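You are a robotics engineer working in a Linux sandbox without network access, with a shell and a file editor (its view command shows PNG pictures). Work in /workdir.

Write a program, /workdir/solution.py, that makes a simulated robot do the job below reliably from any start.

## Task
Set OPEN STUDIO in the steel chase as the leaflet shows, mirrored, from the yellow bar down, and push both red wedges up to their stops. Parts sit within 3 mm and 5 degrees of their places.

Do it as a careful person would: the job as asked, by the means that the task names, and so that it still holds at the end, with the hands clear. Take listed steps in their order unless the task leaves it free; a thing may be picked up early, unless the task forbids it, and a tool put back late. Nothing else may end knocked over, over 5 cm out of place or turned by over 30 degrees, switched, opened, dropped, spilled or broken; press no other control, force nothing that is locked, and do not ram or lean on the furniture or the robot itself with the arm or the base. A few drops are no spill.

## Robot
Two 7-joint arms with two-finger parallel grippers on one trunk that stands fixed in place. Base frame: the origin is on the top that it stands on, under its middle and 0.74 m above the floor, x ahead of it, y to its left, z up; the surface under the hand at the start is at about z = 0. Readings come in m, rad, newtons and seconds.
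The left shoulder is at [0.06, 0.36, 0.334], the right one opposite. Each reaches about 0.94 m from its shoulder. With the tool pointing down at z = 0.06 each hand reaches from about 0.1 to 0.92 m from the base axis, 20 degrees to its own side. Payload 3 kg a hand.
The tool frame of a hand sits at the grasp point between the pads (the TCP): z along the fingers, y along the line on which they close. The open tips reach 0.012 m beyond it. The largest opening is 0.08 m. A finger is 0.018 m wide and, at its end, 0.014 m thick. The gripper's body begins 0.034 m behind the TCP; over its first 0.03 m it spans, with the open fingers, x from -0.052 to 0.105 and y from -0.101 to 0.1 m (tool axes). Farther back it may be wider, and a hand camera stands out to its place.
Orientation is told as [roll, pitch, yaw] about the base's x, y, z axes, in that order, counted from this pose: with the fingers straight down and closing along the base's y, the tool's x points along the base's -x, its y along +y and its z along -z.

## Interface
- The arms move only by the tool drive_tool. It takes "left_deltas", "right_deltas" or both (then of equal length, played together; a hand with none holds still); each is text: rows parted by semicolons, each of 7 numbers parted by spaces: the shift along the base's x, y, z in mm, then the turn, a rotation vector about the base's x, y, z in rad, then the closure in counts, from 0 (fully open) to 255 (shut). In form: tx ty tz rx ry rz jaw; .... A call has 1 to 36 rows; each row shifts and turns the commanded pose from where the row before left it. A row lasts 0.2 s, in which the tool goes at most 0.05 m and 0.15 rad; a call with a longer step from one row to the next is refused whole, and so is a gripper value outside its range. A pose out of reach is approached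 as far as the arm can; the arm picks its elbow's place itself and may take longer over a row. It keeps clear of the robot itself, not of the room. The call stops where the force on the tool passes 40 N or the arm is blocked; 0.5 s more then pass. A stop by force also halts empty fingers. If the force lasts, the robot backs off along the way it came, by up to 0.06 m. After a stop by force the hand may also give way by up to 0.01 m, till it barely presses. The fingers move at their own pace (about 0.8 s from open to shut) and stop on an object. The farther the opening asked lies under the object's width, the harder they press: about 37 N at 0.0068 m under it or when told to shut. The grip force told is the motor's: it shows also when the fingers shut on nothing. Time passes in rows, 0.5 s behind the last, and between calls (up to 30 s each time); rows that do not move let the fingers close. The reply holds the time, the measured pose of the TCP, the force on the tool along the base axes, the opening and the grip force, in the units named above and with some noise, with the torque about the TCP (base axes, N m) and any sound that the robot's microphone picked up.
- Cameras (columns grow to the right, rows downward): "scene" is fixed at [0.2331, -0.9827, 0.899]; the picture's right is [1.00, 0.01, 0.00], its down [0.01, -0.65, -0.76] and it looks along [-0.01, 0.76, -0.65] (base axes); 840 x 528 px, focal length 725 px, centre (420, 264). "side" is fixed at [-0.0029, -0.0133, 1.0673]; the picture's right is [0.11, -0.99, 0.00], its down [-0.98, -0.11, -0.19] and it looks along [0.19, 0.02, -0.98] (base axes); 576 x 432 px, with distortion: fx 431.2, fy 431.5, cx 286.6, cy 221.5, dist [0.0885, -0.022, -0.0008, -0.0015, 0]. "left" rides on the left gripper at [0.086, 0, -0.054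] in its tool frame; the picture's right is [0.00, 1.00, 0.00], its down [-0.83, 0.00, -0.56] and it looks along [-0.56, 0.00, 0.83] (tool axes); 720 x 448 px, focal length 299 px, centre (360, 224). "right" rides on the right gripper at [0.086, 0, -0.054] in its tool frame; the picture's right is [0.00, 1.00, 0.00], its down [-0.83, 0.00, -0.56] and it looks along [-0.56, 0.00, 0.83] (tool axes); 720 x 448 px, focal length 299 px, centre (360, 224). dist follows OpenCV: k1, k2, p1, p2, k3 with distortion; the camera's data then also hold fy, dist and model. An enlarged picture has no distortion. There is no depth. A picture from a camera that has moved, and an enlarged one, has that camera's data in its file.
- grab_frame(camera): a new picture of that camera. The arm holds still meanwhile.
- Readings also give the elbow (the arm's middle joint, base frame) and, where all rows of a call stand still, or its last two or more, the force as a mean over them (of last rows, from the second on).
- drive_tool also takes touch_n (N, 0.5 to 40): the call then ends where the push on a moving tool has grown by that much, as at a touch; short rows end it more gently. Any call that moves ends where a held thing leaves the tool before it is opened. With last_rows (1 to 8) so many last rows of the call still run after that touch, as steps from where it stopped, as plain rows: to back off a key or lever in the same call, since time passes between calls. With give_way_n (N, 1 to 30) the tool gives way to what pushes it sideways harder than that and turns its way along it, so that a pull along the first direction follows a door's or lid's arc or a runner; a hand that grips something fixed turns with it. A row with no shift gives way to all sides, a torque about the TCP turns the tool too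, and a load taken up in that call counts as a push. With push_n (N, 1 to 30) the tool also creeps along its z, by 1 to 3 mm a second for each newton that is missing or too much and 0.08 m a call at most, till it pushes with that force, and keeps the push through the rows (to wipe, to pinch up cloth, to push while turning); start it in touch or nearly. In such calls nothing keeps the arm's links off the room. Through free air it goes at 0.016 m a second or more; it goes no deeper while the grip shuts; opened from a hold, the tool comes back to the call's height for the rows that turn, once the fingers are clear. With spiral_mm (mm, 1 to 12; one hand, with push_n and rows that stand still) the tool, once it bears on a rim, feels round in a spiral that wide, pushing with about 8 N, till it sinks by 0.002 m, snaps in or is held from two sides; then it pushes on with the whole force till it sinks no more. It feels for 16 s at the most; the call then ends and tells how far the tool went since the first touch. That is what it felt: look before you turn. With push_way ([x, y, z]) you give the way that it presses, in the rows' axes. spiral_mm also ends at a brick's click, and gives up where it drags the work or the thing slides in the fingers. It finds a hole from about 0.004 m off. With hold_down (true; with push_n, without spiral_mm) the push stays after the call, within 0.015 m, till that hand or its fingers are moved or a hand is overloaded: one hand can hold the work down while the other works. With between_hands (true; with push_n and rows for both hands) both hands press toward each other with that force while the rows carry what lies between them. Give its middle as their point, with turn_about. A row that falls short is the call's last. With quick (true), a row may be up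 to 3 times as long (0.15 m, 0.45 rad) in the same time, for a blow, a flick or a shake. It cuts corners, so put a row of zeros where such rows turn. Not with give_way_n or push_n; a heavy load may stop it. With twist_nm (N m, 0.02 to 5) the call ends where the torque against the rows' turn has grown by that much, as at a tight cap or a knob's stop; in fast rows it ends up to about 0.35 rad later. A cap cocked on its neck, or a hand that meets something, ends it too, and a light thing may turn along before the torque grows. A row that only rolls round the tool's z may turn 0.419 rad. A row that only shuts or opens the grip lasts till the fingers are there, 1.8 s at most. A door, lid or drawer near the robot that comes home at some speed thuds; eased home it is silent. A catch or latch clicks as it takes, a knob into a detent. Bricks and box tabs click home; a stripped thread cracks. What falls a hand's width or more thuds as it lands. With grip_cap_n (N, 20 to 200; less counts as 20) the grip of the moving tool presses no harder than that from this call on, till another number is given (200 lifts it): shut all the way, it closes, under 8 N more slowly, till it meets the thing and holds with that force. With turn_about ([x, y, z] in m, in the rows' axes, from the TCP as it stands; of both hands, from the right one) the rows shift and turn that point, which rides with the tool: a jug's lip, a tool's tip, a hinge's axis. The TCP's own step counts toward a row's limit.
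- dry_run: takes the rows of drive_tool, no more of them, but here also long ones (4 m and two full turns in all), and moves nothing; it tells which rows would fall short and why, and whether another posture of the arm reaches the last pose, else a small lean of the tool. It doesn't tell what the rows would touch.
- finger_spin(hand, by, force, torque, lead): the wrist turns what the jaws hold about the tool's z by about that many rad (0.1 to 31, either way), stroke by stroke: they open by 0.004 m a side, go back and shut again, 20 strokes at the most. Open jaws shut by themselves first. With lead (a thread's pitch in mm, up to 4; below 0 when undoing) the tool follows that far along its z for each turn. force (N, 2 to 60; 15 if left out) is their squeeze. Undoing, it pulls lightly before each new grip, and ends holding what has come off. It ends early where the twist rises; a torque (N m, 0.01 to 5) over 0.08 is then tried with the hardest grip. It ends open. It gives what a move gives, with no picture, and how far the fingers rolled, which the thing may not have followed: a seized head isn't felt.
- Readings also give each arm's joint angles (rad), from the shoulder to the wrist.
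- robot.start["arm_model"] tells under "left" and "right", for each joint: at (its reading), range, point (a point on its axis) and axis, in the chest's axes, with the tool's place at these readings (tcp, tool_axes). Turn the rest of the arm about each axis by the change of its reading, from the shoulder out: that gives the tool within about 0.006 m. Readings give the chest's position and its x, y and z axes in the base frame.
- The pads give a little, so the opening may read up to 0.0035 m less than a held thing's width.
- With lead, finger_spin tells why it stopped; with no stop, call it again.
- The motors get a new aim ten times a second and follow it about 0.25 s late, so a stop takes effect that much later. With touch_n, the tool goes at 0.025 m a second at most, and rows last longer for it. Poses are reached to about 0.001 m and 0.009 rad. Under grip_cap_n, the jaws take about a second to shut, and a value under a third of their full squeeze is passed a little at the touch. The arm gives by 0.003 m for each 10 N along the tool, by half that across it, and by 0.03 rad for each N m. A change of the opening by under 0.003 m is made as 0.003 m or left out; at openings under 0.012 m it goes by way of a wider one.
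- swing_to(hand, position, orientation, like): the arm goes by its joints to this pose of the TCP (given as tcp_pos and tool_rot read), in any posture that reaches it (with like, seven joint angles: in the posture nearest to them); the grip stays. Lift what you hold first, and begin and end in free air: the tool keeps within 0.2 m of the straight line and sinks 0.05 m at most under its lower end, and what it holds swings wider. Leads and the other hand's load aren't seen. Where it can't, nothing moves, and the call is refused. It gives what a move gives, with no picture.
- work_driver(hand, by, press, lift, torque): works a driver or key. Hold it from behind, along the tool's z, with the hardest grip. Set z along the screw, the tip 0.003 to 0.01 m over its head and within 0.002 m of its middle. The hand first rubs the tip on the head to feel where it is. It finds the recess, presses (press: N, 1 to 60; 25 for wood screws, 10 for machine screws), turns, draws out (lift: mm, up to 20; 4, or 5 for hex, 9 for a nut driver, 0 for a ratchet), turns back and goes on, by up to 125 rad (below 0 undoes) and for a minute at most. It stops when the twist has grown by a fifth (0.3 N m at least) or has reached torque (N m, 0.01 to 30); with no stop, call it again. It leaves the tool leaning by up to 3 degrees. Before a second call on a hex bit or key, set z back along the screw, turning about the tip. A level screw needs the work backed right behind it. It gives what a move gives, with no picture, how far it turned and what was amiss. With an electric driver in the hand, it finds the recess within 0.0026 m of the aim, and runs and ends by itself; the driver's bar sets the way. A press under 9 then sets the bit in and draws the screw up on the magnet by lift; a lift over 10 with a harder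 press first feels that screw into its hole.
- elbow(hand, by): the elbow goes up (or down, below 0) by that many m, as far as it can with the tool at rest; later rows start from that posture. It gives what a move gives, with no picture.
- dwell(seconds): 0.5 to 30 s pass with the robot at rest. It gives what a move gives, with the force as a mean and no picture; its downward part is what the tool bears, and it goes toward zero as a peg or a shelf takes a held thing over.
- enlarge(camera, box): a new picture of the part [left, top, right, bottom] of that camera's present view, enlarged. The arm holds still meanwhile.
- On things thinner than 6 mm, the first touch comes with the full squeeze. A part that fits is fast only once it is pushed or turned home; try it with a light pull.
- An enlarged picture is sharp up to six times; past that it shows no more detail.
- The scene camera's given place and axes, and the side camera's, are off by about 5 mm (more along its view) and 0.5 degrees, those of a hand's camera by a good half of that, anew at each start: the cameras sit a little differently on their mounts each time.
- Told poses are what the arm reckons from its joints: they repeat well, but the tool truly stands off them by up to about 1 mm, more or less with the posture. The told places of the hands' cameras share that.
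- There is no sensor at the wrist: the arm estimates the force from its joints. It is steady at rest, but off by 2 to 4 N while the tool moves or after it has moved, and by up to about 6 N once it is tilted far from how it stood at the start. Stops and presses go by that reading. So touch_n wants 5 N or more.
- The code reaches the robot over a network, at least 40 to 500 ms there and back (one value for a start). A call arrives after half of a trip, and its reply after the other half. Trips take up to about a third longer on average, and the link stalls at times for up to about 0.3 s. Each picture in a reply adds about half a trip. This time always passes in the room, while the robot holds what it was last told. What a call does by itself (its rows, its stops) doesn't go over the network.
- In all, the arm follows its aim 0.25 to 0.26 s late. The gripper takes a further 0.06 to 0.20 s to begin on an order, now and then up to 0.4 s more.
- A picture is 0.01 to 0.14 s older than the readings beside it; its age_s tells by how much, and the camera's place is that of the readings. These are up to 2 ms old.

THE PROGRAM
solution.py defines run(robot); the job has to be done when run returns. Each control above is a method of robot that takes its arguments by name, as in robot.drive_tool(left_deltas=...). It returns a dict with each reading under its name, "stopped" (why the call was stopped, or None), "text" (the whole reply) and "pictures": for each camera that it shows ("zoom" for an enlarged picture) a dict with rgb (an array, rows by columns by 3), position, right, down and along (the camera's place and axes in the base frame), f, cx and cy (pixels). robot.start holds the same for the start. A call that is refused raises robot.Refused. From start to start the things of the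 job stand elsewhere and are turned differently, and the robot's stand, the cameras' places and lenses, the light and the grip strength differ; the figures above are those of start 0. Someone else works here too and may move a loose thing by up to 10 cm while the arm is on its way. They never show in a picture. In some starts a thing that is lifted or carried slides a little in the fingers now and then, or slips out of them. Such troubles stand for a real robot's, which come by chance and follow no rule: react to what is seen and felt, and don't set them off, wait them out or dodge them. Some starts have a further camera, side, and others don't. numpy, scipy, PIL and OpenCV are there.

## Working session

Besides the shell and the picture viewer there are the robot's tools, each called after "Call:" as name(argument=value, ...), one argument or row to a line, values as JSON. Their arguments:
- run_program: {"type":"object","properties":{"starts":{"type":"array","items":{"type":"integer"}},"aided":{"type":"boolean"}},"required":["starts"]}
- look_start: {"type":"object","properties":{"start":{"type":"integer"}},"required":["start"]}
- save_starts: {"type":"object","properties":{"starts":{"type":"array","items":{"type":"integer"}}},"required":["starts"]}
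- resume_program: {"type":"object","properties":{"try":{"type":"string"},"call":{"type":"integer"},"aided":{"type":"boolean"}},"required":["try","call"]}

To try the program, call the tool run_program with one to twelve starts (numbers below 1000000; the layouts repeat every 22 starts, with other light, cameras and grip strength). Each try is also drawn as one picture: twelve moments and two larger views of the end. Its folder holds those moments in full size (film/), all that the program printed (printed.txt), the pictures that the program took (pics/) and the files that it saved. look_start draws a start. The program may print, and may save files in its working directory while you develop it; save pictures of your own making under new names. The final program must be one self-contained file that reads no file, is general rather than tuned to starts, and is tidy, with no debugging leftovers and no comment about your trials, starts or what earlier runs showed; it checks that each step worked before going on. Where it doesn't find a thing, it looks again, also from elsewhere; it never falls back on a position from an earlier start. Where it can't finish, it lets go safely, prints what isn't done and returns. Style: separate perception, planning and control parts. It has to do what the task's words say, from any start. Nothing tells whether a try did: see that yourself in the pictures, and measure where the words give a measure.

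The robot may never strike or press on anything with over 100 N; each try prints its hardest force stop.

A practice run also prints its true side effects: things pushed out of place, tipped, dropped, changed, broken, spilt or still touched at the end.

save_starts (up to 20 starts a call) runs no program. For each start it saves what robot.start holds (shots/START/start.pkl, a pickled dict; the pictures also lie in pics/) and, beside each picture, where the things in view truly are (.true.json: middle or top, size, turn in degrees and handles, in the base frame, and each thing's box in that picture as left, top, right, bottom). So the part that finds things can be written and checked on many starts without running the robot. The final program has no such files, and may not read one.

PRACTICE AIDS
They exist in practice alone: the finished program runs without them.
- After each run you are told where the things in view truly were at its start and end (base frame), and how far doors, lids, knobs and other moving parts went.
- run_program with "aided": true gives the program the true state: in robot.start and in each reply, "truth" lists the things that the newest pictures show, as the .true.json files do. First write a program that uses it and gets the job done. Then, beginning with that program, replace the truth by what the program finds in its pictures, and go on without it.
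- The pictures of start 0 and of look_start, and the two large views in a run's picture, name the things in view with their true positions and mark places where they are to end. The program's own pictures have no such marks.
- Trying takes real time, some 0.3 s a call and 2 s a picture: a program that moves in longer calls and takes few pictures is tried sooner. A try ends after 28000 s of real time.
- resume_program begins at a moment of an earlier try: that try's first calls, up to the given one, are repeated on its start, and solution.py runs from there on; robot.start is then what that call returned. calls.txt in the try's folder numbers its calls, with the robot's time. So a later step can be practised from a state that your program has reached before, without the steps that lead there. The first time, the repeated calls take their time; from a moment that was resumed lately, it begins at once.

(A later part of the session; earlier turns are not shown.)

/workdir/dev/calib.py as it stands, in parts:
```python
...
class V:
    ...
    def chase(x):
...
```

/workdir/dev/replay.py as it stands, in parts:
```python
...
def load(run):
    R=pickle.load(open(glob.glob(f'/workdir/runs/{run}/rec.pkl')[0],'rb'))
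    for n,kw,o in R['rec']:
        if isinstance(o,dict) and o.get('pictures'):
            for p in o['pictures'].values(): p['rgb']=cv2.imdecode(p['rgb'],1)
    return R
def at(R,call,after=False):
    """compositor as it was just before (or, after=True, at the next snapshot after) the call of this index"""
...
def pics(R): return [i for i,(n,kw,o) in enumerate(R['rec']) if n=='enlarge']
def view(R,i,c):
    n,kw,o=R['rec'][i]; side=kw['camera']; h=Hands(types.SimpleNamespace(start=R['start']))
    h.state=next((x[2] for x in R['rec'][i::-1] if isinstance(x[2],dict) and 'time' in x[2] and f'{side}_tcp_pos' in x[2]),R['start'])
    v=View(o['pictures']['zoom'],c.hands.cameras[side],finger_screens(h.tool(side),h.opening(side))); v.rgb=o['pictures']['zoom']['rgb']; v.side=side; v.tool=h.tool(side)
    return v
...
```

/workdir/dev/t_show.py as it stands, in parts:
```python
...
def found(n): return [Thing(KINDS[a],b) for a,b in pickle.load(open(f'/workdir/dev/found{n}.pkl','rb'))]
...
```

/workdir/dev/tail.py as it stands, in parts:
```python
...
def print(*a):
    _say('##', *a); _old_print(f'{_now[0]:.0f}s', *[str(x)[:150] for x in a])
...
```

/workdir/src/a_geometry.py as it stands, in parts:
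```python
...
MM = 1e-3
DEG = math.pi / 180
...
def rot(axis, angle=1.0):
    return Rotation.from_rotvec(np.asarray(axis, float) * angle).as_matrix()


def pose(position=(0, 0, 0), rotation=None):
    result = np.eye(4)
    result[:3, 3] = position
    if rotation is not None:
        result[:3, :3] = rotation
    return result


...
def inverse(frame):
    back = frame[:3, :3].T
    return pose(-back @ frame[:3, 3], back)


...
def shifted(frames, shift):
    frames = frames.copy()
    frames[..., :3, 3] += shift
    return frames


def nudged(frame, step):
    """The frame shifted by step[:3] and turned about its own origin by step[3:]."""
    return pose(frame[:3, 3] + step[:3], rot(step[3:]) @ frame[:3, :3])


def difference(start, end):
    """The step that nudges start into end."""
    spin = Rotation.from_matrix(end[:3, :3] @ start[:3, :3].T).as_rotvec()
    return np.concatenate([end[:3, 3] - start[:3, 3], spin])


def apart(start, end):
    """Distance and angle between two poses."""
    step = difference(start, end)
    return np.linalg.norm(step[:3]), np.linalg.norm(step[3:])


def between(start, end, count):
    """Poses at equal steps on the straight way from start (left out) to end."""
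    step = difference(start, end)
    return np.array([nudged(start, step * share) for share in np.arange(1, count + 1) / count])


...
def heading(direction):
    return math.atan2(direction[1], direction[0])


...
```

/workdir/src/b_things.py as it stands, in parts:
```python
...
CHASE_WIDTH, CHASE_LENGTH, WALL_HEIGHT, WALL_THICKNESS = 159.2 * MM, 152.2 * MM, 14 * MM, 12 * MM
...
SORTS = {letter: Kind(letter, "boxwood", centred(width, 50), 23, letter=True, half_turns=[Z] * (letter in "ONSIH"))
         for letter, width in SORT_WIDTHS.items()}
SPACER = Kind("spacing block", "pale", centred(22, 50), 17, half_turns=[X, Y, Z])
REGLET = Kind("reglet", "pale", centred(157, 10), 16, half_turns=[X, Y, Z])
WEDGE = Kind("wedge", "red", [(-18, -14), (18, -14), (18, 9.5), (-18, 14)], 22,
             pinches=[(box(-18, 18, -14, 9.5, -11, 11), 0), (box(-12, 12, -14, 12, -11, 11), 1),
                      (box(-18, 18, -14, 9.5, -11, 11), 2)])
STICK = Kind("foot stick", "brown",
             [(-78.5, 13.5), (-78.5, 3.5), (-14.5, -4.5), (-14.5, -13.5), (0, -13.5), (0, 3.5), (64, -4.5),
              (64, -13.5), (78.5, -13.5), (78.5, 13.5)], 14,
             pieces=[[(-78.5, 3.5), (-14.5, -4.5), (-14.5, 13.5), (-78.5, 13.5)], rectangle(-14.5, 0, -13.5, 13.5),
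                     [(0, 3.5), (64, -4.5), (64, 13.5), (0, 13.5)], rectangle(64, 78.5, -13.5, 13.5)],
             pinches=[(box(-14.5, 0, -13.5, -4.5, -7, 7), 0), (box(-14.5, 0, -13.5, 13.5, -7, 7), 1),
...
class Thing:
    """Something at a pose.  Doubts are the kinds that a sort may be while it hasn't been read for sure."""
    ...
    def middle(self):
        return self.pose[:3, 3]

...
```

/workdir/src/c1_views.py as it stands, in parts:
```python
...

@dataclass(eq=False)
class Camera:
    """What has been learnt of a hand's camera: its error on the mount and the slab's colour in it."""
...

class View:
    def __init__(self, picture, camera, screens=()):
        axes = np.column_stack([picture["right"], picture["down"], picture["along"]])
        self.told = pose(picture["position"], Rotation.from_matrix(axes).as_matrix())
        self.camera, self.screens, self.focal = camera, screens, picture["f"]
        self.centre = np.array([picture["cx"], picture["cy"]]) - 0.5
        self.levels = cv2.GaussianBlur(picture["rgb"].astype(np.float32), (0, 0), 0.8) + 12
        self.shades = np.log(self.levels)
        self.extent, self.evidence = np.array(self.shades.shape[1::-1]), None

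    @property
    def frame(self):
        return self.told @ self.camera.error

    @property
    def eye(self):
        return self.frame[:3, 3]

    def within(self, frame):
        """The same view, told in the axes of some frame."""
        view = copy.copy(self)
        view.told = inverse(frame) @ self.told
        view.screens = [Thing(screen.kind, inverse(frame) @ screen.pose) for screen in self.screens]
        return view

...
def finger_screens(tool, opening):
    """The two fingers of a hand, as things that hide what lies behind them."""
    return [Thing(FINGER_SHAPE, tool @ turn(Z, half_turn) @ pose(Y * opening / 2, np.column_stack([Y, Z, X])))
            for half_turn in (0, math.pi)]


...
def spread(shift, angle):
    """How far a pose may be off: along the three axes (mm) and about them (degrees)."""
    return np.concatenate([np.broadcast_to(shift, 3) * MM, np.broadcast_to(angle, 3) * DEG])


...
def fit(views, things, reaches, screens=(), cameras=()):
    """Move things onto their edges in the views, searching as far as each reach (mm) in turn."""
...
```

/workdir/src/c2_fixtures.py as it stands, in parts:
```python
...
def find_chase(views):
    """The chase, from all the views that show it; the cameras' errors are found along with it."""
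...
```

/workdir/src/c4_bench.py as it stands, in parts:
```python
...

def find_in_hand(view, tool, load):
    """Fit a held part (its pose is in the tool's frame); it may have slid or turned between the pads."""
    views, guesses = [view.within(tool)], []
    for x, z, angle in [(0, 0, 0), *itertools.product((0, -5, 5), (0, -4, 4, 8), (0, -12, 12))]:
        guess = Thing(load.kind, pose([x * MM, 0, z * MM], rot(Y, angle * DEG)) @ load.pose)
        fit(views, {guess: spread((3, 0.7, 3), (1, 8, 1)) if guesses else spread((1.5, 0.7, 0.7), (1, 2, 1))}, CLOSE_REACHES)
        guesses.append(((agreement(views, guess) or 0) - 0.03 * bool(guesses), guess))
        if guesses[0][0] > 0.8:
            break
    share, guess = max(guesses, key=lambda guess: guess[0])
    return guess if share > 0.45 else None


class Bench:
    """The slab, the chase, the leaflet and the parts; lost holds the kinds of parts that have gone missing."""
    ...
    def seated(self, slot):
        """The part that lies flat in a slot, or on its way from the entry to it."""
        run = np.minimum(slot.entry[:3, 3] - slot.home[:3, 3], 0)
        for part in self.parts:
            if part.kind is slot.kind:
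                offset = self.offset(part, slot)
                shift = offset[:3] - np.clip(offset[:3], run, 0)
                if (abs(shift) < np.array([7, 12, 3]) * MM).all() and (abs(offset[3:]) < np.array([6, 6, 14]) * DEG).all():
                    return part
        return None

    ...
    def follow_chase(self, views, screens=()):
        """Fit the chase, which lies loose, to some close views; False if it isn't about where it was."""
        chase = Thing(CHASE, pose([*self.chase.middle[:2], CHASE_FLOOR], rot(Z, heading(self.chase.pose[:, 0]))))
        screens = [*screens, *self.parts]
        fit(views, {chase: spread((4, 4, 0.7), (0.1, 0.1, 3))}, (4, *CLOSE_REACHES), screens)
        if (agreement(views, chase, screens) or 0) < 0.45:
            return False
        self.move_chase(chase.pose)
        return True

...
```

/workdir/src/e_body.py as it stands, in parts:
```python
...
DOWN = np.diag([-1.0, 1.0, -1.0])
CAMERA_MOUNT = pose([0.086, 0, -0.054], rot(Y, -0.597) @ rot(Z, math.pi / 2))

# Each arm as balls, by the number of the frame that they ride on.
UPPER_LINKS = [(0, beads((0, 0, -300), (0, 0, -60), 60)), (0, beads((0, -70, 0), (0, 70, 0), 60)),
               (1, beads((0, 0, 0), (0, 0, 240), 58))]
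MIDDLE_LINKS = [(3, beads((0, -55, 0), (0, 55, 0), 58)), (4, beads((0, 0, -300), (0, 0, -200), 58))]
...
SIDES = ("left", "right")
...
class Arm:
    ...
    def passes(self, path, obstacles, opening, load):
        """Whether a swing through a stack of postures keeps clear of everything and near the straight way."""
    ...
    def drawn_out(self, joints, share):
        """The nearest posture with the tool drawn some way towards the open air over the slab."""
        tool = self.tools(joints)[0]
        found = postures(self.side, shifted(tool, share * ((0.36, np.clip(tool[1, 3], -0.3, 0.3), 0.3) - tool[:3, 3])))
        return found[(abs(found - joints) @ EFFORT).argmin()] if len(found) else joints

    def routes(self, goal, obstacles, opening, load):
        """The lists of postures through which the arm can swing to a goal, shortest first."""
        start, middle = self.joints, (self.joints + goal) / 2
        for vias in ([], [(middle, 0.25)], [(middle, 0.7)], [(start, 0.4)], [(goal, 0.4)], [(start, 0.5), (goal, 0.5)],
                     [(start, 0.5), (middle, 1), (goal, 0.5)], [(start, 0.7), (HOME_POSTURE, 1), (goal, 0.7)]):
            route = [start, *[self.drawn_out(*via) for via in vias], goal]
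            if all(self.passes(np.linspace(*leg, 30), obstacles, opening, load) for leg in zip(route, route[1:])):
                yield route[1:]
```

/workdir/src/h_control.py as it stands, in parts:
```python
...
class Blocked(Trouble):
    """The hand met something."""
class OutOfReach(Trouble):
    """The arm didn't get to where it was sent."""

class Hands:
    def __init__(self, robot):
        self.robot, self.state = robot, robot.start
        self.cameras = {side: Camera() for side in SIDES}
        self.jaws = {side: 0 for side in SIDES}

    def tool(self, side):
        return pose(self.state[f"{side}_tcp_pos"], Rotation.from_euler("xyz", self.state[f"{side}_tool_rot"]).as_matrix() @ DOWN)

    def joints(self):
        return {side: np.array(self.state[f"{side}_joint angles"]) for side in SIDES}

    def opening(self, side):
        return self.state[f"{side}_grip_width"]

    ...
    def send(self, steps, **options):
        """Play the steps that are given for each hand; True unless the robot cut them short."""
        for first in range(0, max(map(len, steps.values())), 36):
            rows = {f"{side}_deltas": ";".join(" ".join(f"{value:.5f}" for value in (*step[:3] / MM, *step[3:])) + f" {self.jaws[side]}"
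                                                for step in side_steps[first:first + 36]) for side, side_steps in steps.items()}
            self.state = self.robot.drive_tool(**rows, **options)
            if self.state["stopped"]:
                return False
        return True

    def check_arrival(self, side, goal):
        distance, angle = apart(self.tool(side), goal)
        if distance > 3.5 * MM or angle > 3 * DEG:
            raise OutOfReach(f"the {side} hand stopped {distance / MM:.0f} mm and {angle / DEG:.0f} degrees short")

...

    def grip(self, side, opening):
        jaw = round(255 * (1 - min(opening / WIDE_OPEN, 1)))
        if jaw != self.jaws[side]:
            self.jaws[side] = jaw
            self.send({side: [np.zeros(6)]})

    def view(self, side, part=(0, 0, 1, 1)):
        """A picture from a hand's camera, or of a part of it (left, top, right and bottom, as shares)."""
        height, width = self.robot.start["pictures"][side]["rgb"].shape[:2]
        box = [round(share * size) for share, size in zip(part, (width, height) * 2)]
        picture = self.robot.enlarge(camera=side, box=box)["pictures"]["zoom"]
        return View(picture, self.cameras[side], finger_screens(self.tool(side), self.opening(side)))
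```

```bash
cd /workdir
cat dev/data.py; python3 - <<'EOF'
import re
p='/workdir/src/c1_views.py'; s=open(p).read()
s=s.replace('''@dataclass(eq=False)
class Camera:''','''CAMERA_MOUNT = pose([0.086, 0, -0.054], rot(Y, -0.597) @ rot(Z, math.pi / 2))


@dataclass(eq=False)
class Camera:''')
s=s.replace('''class View:
    def __init__(self, picture, camera, screens=()):
        axes = np.column_stack([picture["right"], picture["down"], picture["along"]])
        self.told = pose(picture["position"], Rotation.from_matrix(axes).as_matrix())
        self.camera, self.screens, self.focal = camera, screens, picture["f"]
''','''class View:
    """A picture from a hand's camera.  It is placed by the hand's own reading, so that sight and motion agree."""

    def __init__(self, picture, camera, tool_position, opening):
        axes = Rotation.from_matrix(np.column_stack([picture["right"], picture["down"], picture["along"]])).as_matrix()
        self.tool = pose(tool_position, axes @ CAMERA_MOUNT[:3, :3].T)
        self.camera, self.screens, self.focal = camera, finger_screens(self.tool, opening), picture["f"]
''')
s=s.replace("return self.told @ self.camera.error","return self.tool @ CAMERA_MOUNT @ self.camera.error")
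s=s.replace("view.told = inverse(frame) @ self.told","view.tool = inverse(frame) @ self.tool")
open(p,'w').write(s)
p='/workdir/src/e_body.py'; s=open(p).read()
s=s.replace("CAMERA_MOUNT = pose([0.086, 0, -0.054], rot(Y, -0.597) @ rot(Z, math.pi / 2))\n","")
open(p,'w').write(s)
p='/workdir/dev/replay.py'; s=open(p).read()
s=s.replace("v=View(o['pictures']['zoom'],c.hands.cameras[side],finger_screens(h.tool(side),h.opening(side))); v.rgb=o['pictures']['zoom']['rgb']; v.side=side; v.tool=h.tool(side)","v=View(o['pictures']['zoom'],c.hands.cameras[side],h.tool(side)[:3,3],h.opening(side)); v.rgb=o['pictures']['zoom']['rgb']; v.side=side")
open(p,'w').write(s)
EOF
cat > dev/t_frames.py <<'EOF'
from replay import *
np.set_printoptions(precision=2,suppress=True,linewidth=200)
for run in sys.argv[1:]:
  R=load(run); P=pics(R); c=at(R,30); c.hands.cameras={s:Camera() for s in SIDES}; cams=c.hands.cameras
  V=[view(R,i,c) for i in P if i<22]
  b=Bench(find_chase(V[:8]),V[:8]); b=Bench(find_chase(V),V)
  print(run,'chase',b.chase.middle*1000,{s:difference(np.eye(4),m.error)*1000 for s,m in cams.items()})
  out={}; inh={}
  for i in P[12:]:
    c2=at(R,i); c2.hands.cameras=cams; v=view(R,i,c2)
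    if c2.load and c2.load.side==v.side:
        g=Thing(c2.load.part.kind,c2.load.part.pose.copy()); fit([v.within(v.tool)],{g:spread(3,3)},(3,3,2,1.5,1,.7))
        if c2.load.width>0.049: inh.setdefault(v.side,[]).append(g.middle[1]*1000)
    if math.dist(v.tool[:2,3],c2.bench.chase.middle[:2])<0.12 and v.tool[2,3]<0.12 and i<400:
        if c2.bench.follow_chase([v],[Thing(c2.load.part.kind,v.tool@c2.load.part.pose)] if c2.load else []):
            out.setdefault((v.side,int(round(np.degrees(heading(-v.tool[:3,0]))/90))%4*90),[]).append(c2.bench.chase.middle*1000)
  for k,L in sorted(out.items()): print('  ',k,len(L),np.median(L,0),np.std(L,0))
  print('   in hand y',{s:(round(np.median(L),2),round(np.std(L),2)) for s,L in inh.items()})
EOF
cd dev; OMP_NUM_THREADS=1 python3 t_frames.py 015_start13 015_start2 015_start5
```

```text
import sys,pickle,glob,json,time; sys.path.insert(0,'/workdir/dev'); sys.path.insert(0,'/workdir')
from mod import *
from mont import mont
np.set_printoptions(precision=2,suppress=True,linewidth=200)
def truth(s):
    th={}
    for f in glob.glob(f'/workdir/shots/{s}/pics/*.true.json'):
        for t in json.load(open(f))['things']: th[(t['name'],tuple(t['centre']))]=t
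    return list(th.values())
def kind_of(name):
    return SORTS[name[7].upper()] if name.startswith('letter') else {'spa':SPACER,'reg':REGLET,'quo':WEDGE,'ste':STICK}[name[:3]]
def load_survey(n):
    L=pickle.load(open(f'/workdir/runs/0{"09" if n<11 else "10"}_start{n}/log.pkl','rb'))
    cams={'left':Camera(),'right':Camera()}; out={'survey':[],'chase':[]}
    for l in L:
        if l['tag'] in out:
            v=View(l['pic'],cams[l['hand']]); v.rgb=l['pic']['rgb']; v.hand=l['hand']; out[l['tag']].append(v)
    return cams,out['survey'],out['chase']
def rgb_of(v): return np.clip(np.exp(v.shades)-12,0,255).astype(np.uint8)
def draw(v,things,k=2,screens=(),crop=None,size=None):
    im=cv2.resize(getattr(v,'rgb',rgb_of(v))[...,::-1],None,fx=k,fy=k,interpolation=cv2.INTER_CUBIC)
    for t in things:
        ch=visible_edges(v,t,[o for o in screens if o is not t])
        for p,l in zip(v.project(apply(t.pose,t.kind.edges.points[ch])),t.kind.edges.looks[ch]):
            cv2.circle(im,tuple(int(round((q+.5)*k-.5)) for q in p),1,(255,255,0) if l else (0,255,0),-1)
    if crop is not None:
        c=(v.project(crop)+.5)*k; r=size*v.focal/np.linalg.norm(crop-v.eye)*k
        M=np.array([[130/r,0,130-c[0]*130/r],[0,130/r,130-c[1]*130/r]]); im=cv2.warpAffine(im,M,(260,260),flags=cv2.INTER_AREA)
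    return im
def calibrated(n):
    cams,S,C=load_survey(n); R=pickle.load(open('/workdir/dev/cal.pkl','rb'))[n]
    for k in cams: cams[k].error=R['err'][k]
    return cams,S,C,Thing(CHASE,R['chase']),Thing(SLAB,R['slab'])
015_start13 chase [294.92  59.92  15.96] {'left': array([ 2.33,  2.72, -0.69,  6.46,  4.7 ,  3.77]), 'right': array([-0.85,  3.79,  7.82,  0.17, -2.58, -3.46])}
   ('left', 270) 6 [294.64  60.06  16.  ] [0.11 0.64 0.13]
   ('right', 0) 1 [295.23  59.57  15.88] [0. 0. 0.]
   ('right', 90) 36 [294.94  59.59  15.99] [0.22 0.43 0.16]
   in hand y {'right': (np.float64(0.33), np.float64(0.03)), 'left': (np.float64(-0.29), np.float64(0.0))}
015_start2 chase [295.11 159.65  15.67] {'left': array([ 0.55, -1.09, -2.6 , -6.38, -6.19,  6.8 ]), 'right': array([ 2.64, -0.76, -2.17, -3.87, -4.04,  4.73])}
   ('left', 270) 6 [295.06 159.69  16.06] [0.1  0.27 0.07]
   ('right', 90) 21 [295.28 158.64  15.63] [0.16 0.31 0.15]
   ('right', 180) 3 [296.35 158.57  15.55] [0.23 0.23 0.13]
   ('right', 270) 11 [296.03 159.12  15.45] [0.2  0.29 0.07]
   in hand y {'right': (np.float64(0.57), np.float64(0.04)), 'left': (np.float64(-0.1), np.float64(0.04))}
015_start5 chase [294.83   9.4   16.04] {'left': array([ 0.49, -1.76, -3.27,  5.74, -2.25, -0.1 ]), 'right': array([-1.4 ,  3.25,  4.65,  3.16, -0.9 , -1.41])}
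   ('left', 0) 2 [295.24  10.31  15.64] [0.6  0.46 0.15]
   ('left', 270) 17 [295.04   9.98  15.83] [0.27 0.27 0.14]
   ('right', 90) 24 [295.22   9.09  16.2 ] [0.31 0.43 0.21]
   in hand y {'left': (np.float64(0.12), np.float64(0.03)), 'right': (np.float64(-0.11), np.float64(0.02))}
```

```bash
cd /workdir && python3 - <<'EOF'
def edit(path,*pairs):
    p='/workdir/src/'+path; s=open(p).read()
    for a,b in pairs:
        assert s.count(a)==1,(path,a,s.count(a))
        s=s.replace(a,b)
    open(p,'w').write(s)
open('/workdir/dev/ed.py','w').write('''def edit(path,*pairs):
    p='/workdir/'+(path if '/' in path else 'src/'+path); s=open(p).read()
    for a,b in pairs:
        assert s.count(a)==1,(path,a,s.count(a))
        s=s.replace(a,b)
    open(p,'w').write(s)
def between(path,start,end,new):
    """replace from the text start up to (not including) the text end"""
    p='/workdir/'+(path if '/' in path else 'src/'+path); s=open(p).read()
    assert s.count(start)==1,(path,start,s.count(start))
    i=s.index(start); j=s.index(end,i+1) if end else len(s)
    open(p,'w').write(s[:i]+new+s[j:])
''')
import sys; sys.path.insert(0,'/workdir/dev')
from ed import between

# ---- control
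edit('h_control.py',
('''class Hands:
    def __init__(self, robot):
        self.robot, self.state = robot, robot.start
        self.cameras = {side: Camera() for side in SIDES}
        self.jaws = {side: 0 for side in SIDES}
''','''class Refused(OutOfReach):
    """The robot wouldn't begin a swing."""


class Hands:
    """The two hands.  Rows count from the commanded poses, which are kept as aims."""

    def __init__(self, robot):
        self.robot, self.state = robot, robot.start
        self.cameras = {side: Camera() for side in SIDES}
        self.jaws = {side: 0 for side in SIDES}
        self.aims = {side: self.tool(side) for side in SIDES}
'''))
between('h_control.py','    def check_arrival(','    def grip(','''    def check_arrival(self, side, goal, stopped):
        self.aims[side] = self.tool(side)
        if stopped:
            raise Blocked(f"the {side} hand was stopped: {stopped.split(';')[0]}")
        distance, angle = apart(self.tool(side), goal)
        if distance > 4 * MM or angle > 3 * DEG:
            raise OutOfReach(f"the {side} hand stopped {distance / MM:.0f} mm and {angle / DEG:.0f} degrees short")
        self.aims[side] = goal

    def drive(self, side, *legs, touch=None):
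        """Go straight from pose to pose; each leg is a goal and the length of the steps to it."""
        corners, steps = [self.aims[side], *[goal for goal, _ in legs]], []
        for start, (goal, length) in zip(corners, legs):
            distance, angle = apart(start, goal)
            count = max(1, math.ceil(distance / length), math.ceil(angle / 0.14))
            steps += [difference(start, goal) / count] * count
        self.send({side: steps}, **({"touch_n": touch} if touch else {}))
        try:
            self.check_arrival(side, corners[-1], self.state["stopped"])
        except Blocked:
            if touch:
                self.aims[side] = nearest_on_way(corners, self.tool(side)[:3, 3])
            raise

    def drive_both(self, goals):
        spans = np.max([apart(self.aims[side], goal) for side, goal in goals.items()], 0)
        count = max(1, math.ceil(spans[0] / 0.048), math.ceil(spans[1] / 0.14))
        self.send({side: [difference(self.aims[side], goal) / count] * count for side, goal in goals.items()})
        self.aims = {side: self.tool(side) for side in SIDES}
        if self.state["stopped"]:
            raise Blocked(f"the hands were stopped: {self.state['stopped']}")

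    def swing(self, side, tool, joints):
        angles = Rotation.from_matrix(tool[:3, :3] @ DOWN).as_euler("xyz")
        try:
            self.state = self.robot.swing_to(hand=side, position=tool[:3, 3].tolist(), orientation=angles.tolist(), like=joints.tolist())
        except self.robot.Refused as refusal:
            raise Refused(f"a swing of the {side} arm was refused: {refusal}") from None
        self.check_arrival(side, tool, self.state["stopped"])

''')
edit('h_control.py',
('''"""Play the steps that are given for each hand; True unless the robot cut them short."""''','''"""Play the steps that are given for each hand, unless the robot cuts them short."""'''),
('''                return False
        return True
''','''                return
'''),
('return View(picture, self.cameras[side], finger_screens(self.tool(side), self.opening(side)))','return View(picture, self.cameras[side], self.tool(side)[:3, 3], self.opening(side))'))

edit('a_geometry.py',
('''def between(start, end, count):
    """Poses at equal steps on the straight way from start (left out) to end."""
    step = difference(start, end)
    return np.array([nudged(start, step * share) for share in np.arange(1, count + 1) / count])
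''','''def nearest_on_way(corners, point):
    """The pose nearest to a point on the way that leads straight from each of some poses to the next."""
    options = []
    for start, end in zip(corners, corners[1:]):
        step = difference(start, end)
        options.append(nudged(start, step * np.clip((point - start[:3, 3]) @ step[:3] / (step[:3] @ step[:3] + 1e-12), 0, 1)))
    return min(options, key=lambda option: math.dist(option[:3, 3], point))
'''))

# ---- slots
between('b_things.py','@dataclass(eq=False)\nclass Slot:',None,'''@dataclass(eq=False)
class Slot:
    """A part's place in the chase (home) and the path of poses along which the hand sets it in.

    A part that is packed has to lie against its neighbour on the right, to leave room for the next.
    """
    kind: Kind
    home: np.ndarray
    path: list
    packed: bool


FINGER_ROOM, ELBOW_ROOM, OVER_WALL = 21 * MM, 2.5 * MM, WALL_HEIGHT + 3 * MM
WEDGE_RUN, STICK_STOPS = 22 * MM, (64 * MM, -14.5 * MM)


def forme():
    """The slots in the order of the leaflet.  Type reads mirrored, so each line starts on the right.

    The last part of a line is slid against its neighbour while it is still above the wall, and then lowered.
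    """
    slots, right, head = [], CHASE_WIDTH / 2, CHASE_LENGTH / 2
    short, left, nudge = -FINGER_ROOM * Y, -ELBOW_ROOM * X, 0.6 * MM * X

    def add(kind, x, y, *shifts, packed=False):
        home = pose([x, y, kind.size[2] / 2])
        slots.append(Slot(kind, home, [shifted(home, shift) for shift in shifts], packed))

    for line in ([SPACER, *map(SORTS.get, "OPEN"), SPACER], [REGLET], [*map(SORTS.get, "STUDIO")]):
        edge, y = right, head - line[0].size[1] / 2
        for kind in line[:-1]:
            add(kind, edge - kind.size[0] / 2, y, short + left, short + nudge, packed=True)
            edge -= kind.size[0]
        if len(line) > 1:
            add(line[-1], edge - line[-1].size[0] / 2, y, short + left + OVER_WALL * Z, short + nudge + OVER_WALL * Z, short)
        else:
            add(line[-1], 0, y, short)
        head -= line[0].size[1]
    stick = right - STICK.size[0] / 2
    add(STICK, stick, head - STICK.size[1] / 2, -stick * X - ELBOW_ROOM * Y, 0.6 * MM * Y)
    for stop in STICK_STOPS:
        add(WEDGE, stick + stop - WEDGE.size[0] / 2, (WEDGE.size[1] - CHASE_LENGTH + MM) / 2, -WEDGE_RUN * X)
    return slots
''')

# ---- routes
between('e_body.py','    def routes(',None,'''    def route(self, goal, obstacles, opening, load):
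        """The postures through which the arm can swing to a goal; None if no clear way is found."""
        def clear(*route):
            return all(self.passes(np.linspace(*leg, 30), obstacles, opening, load) for leg in zip(route, route[1:]))

        def halved(first, last, depth):
            if clear(first, last):
                return [last]
            for share in (0.4, 0.9) if depth else ():
                via = self.drawn_out((first + last) / 2, share)
                if (head := halved(first, via, depth - 1)) and (tail := halved(via, last, depth - 1)):
                    return head + tail
            return None

        start, middle = self.joints, (self.joints + goal) / 2
        for vias in ([], [(middle, 0.25)], [(middle, 0.7)], [(start, 0.4)], [(goal, 0.4)]):
            route = [*[self.drawn_out(*via) for via in vias], goal]
            if clear(start, *route):
                return route
        for share in (0.3, 0.6, 1):
            first, last = self.drawn_out(start, share), self.drawn_out(goal, share)
            if clear(start, first) and clear(last, goal) and (route := halved(first, last, 3)):
                return [first, *route, goal]
        return None
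''')

# ---- bench
edit('c4_bench.py',
('''def find_in_hand(view, tool, load):''','''def find_in_hand(view, load):'''),
('view.within(tool)','view.within(view.tool)'),
('slot.entry[:3, 3] - slot.home[:3, 3]','slot.path[0][:3, 3] - slot.home[:3, 3]'))
EOF
grep -n "between(" src/*.py | head; cat dev/t_plan0.py; cat dev/t_detect.py
```

```text
src/a_geometry.py:95:def turn_between(source, target):
src/c3_parts.py:95:    return pose(frame[:3, 3], turn_between(frame[:3, axis] * np.sign(frame[2, axis]), Z) @ frame[:3, :3])
import sys; sys.path.insert(0,'/workdir/dev')
from t_show import *
def world(n):
    S,b0=bench_of(n); b=Bench.__new__(Bench); b.__dict__.update(b0.__dict__); b.parts=found(n); b.lost=[]
    for t in truth(n):
        f=min(b.parts,key=lambda f:math.dist(f.middle,t['centre'])); k=kind_of(t['name'])
        if f.kind is not k: f.kind=k; f.pose=Terrain([b.slab]).lower(k,f.pose[None])[0]
    return b
def play(n,verbose=False):
    b=world(n); joints={s:PARKED.copy() for s in SIDES}; out=[]; slots=forme(); T0=time.time(); worst=0
    def go(stop,load=None,without=None,other_joints=PARKED):
        if other_joints is PARKED and abs(joints[other(stop.side)]-PARKED).max()>0.2:
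            r=next(Arm(other(stop.side),joints[other(stop.side)],joints[stop.side]).routes(PARKED,b.obstacles(),WIDE_OPEN,None),None)
            if r is None: out.append('NOPARK')
            joints[other(stop.side)]=PARKED.copy()
        r=next(Arm(stop.side,joints[stop.side],other_joints).routes(stop.joints,b.obstacles(without),0.05 if load else WIDE_OPEN,load),None)
        joints[stop.side]=stop.joints
        return '!NOROUTE' if r is None else '' if len(r)==1 else f'v{len(r)-1}'
    for slot in slots:
        for k in range(6):
            P=Planner(b,joints,[]); t0=time.time()
            cands=[p for p in b.parts if p.kind is slot.kind and not b.in_chase(p)]
            m=cheapest(P.fetching(p,slot) for p in sorted(cands,key=lambda p:flips_needed(p.kind,p.pose))[:1])
            if not m: out.append(f'{slot.kind.name[:3]}:!NONE'); b.parts.remove(cands[0]) if cands else 0; b.parts.append(Thing(slot.kind,b.chase.pose@slot.home)); break
            dt=time.time()-t0; worst=max(worst,dt); load=Thing(m.part.kind,inverse(m.grasp['hold']))
            r=go(m.pick)+go(m.put,load,m.part)
            tag=f"{slot.kind.name[:3]}:{'set' if m.slot else 'rel' if m.relay else 'lay'}{m.pick.side[0]}{m.cost:.1f}t{tilt(m.pick.tool)/DEG:.0f}/{tilt(m.put.tool)/DEG:.0f}{r}"
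            if verbose: print(tag,f'{dt:.1f}s',(m.grasp['hold'][:3,3]*1000).round(1),m.grasp['width'],m.pick.joints,m.put.joints)
            if not m.slot or m.cost>3.5 or '!' in r: out.append(tag)
            m.part.pose=m.put.tool@load.pose
            if m.relay:
                load=Thing(m.part.kind,inverse(m.relay.grasp['hold'])); out.append(go(m.relay.pick,other_joints=m.put.joints,without=m.part))
                b.parts.remove(m.part); st=Planner(b,joints,[]).laying_load(m.relay.pick.side,load,m.relay.grasp['width'],m.part.middle); b.parts.append(m.part)
                out.append(go(st,load,m.part)); m.part.pose=st.tool@load.pose
            if m.slot:
                if slot.slide is not None: m.part.pose=aligned(slot.kind,b.chase.pose@slot.slide,m.part.pose)
                off=b.offset(m.part,slot); ax=np.argmin(off[:2])
                if off[ax]<-0.001:
                    t0=time.time(); p=Planner(b,joints,[]).push(m.part,b.chase.pose@slot.home,b.chase.pose[:3,ax])
                    if not p: out.append(f'{slot.kind.name[:3]}:!NOPUSH')
                    else:
                        r=go(p[0]); l=inverse(m.part.pose)@p[0].tool
                        if verbose: print('   push',f'{time.time()-t0:.1f}s',p[0].side,round(p[0].cost,1),(l[:3,3]*1000).round(1),l[:3,1].round(0),r)
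                        if '!' in r: out.append('push'+r)
                m.part.pose=b.chase.pose@slot.home
                break
            m.part.pose=Terrain([b.slab]).lower(m.part.kind,levelled(m.part.pose)[None])[0]
    return f'{n} {time.time()-T0:.0f}s/{worst:.0f} '+' '.join(out)
if __name__=='__main__':
    ns=[int(a) for a in sys.argv[1:]] or range(22)
    if len(ns)==1: print(play(ns[0],True))
    else:
        import multiprocessing as mp
        with mp.Pool(2) as p:
            for r in p.imap(play,ns): print(r,flush=True)
import sys; sys.path.insert(0,'/workdir/dev')
from data import *
import types
cv2.setNumThreads(1)
def same(a,b): return a.kind is b.kind and min(apart(a.pose@s,b.pose)[1] for s in a.kind.symmetries)<0.4
def R(f): return next(r for r in f.readings if r.thing is f)
def q(f): r=R(f); return f"s{r.edges:.2f} f{r.fill:.2f} l{r.legibility:.2f}"
def compare(n,found):
    msgs=[]; left=list(found)
    for t in truth(n):
        k=kind_of(t['name']); f=min(left,key=lambda f:math.dist(f.middle,t['centre']),default=None)
        if f is None or math.dist(f.middle,t['centre'])>0.015: msgs.append(f"MISS {k.name} {t['centre']} t{t['tilt']}"); continue
        left.remove(f); tilt=np.arccos(np.clip(f.pose[2,2],-1,1))/DEG
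        if len(k.symmetries)==4: tilt=min(tilt,180-tilt)
        m=180 if len(k.symmetries)>1 else 360; dy=(heading(f.pose[:,0])/DEG-t['yaw']+m/2)%m-m/2
        e=math.dist(f.middle,t['centre'])*1000
        r=getattr(f,'readings',None); mar=R(f).merit-max((x.merit for x in r if not same(x.thing,f)),default=0)
        if f.kind is not k or e>3.5 or abs(tilt-t['tilt'])>5 or (t['tilt']<60 and abs(dy)>5): msgs.append(f"BAD {k.name}->{f.kind.name} e{e:.1f} t{t['tilt']}/{tilt:.0f} dy{dy:.0f} m{mar:.2f} {q(f)}")
    if sorted(f.kind.name for f in left)!=['H','L']: msgs+=[f"+{f.kind.name}"+('' if f.kind.name in 'HL' else f" {f.middle*1000} {q(f)}") for f in left]
    return msgs
def bench_of(n):
    cams,S,C,ch,slab=calibrated(n); lf=pickle.load(open('/workdir/dev/cal.pkl','rb'))[n]['leaflet']
    return S,types.SimpleNamespace(slab=slab,chase=ch,leaflets=[Thing(LEAFLET,lf)])
def one(n):
    S,bench=bench_of(n); t0=time.time()
    found=Search(S,bench,[]).discover()
    pickle.dump([(f.kind.name,f.pose) for f in found],open(f'/workdir/dev/found{n}.pkl','wb'))
    if len(sys.argv)==2: mont([draw(v,found,2) for v in (S[2],S[3])],'/workdir/pics/a.png',1)
    return f"{n} {time.time()-t0:.0f}s min s{min(R(f).edges for f in found):.2f} f{min(R(f).fill for f in found):.2f} "+'; '.join(compare(n,found))
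if __name__=='__main__':
    import multiprocessing as mp
    with mp.Pool(2) as p:
        for r in p.imap(one,[int(a) for a in sys.argv[1:]] or range(22)): print(r,flush=True)
```

```bash
cd /workdir; ls; wc -l src/*.py dev/*.py
```

```text
build.py
dev
mont.py
pics
runs
shots
solution.py
src
start0
stats.py
   152 src/a_geometry.py
   246 src/b_things.py
   204 src/c1_views.py
   103 src/c2_fixtures.py
   310 src/c3_parts.py
   115 src/c4_bench.py
    62 src/d_kinematics.py
   181 src/e_body.py
   135 src/f_grasps.py
   223 src/g_moves.py
   106 src/h_control.py
   403 src/i_job.py
    19 dev/body.py
    89 dev/calib.py
    23 dev/calls.py
    44 dev/collect_survey.py
    33 dev/data.py
    12 dev/ed.py
    15 dev/exp_head.py
    20 dev/exp_mast.py
    41 dev/exp_probe.py
    47 dev/exp_reach.py
    13 dev/glyphs.py
    32 dev/hard.py
    11 dev/mk_probe.py
    17 dev/mk_reach.py
     6 dev/mod.py
    35 dev/replay.py
     7 dev/show_survey.py
    25 dev/swings.py
    28 dev/swings2.py
    25 dev/swings3.py
     9 dev/t_crop.py
    10 dev/t_dbg.py
    33 dev/t_detect.py
    27 dev/t_dims.py
    15 dev/t_drift.py
    18 dev/t_frames.py
    16 dev/t_h.py
     8 dev/t_inhand.py
    16 dev/t_leaf.py
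    10 dev/t_mast.py
    12 dev/t_mast2.py
    14 dev/t_one.py
    55 dev/t_plan0.py
    24 dev/t_plan1.py
    13 dev/t_plan2.py
    13 dev/t_route.py
    14 dev/t_show.py
    86 dev/tail.py
    24 dev/track.py
    10 dev/util.py
  3209 total
```

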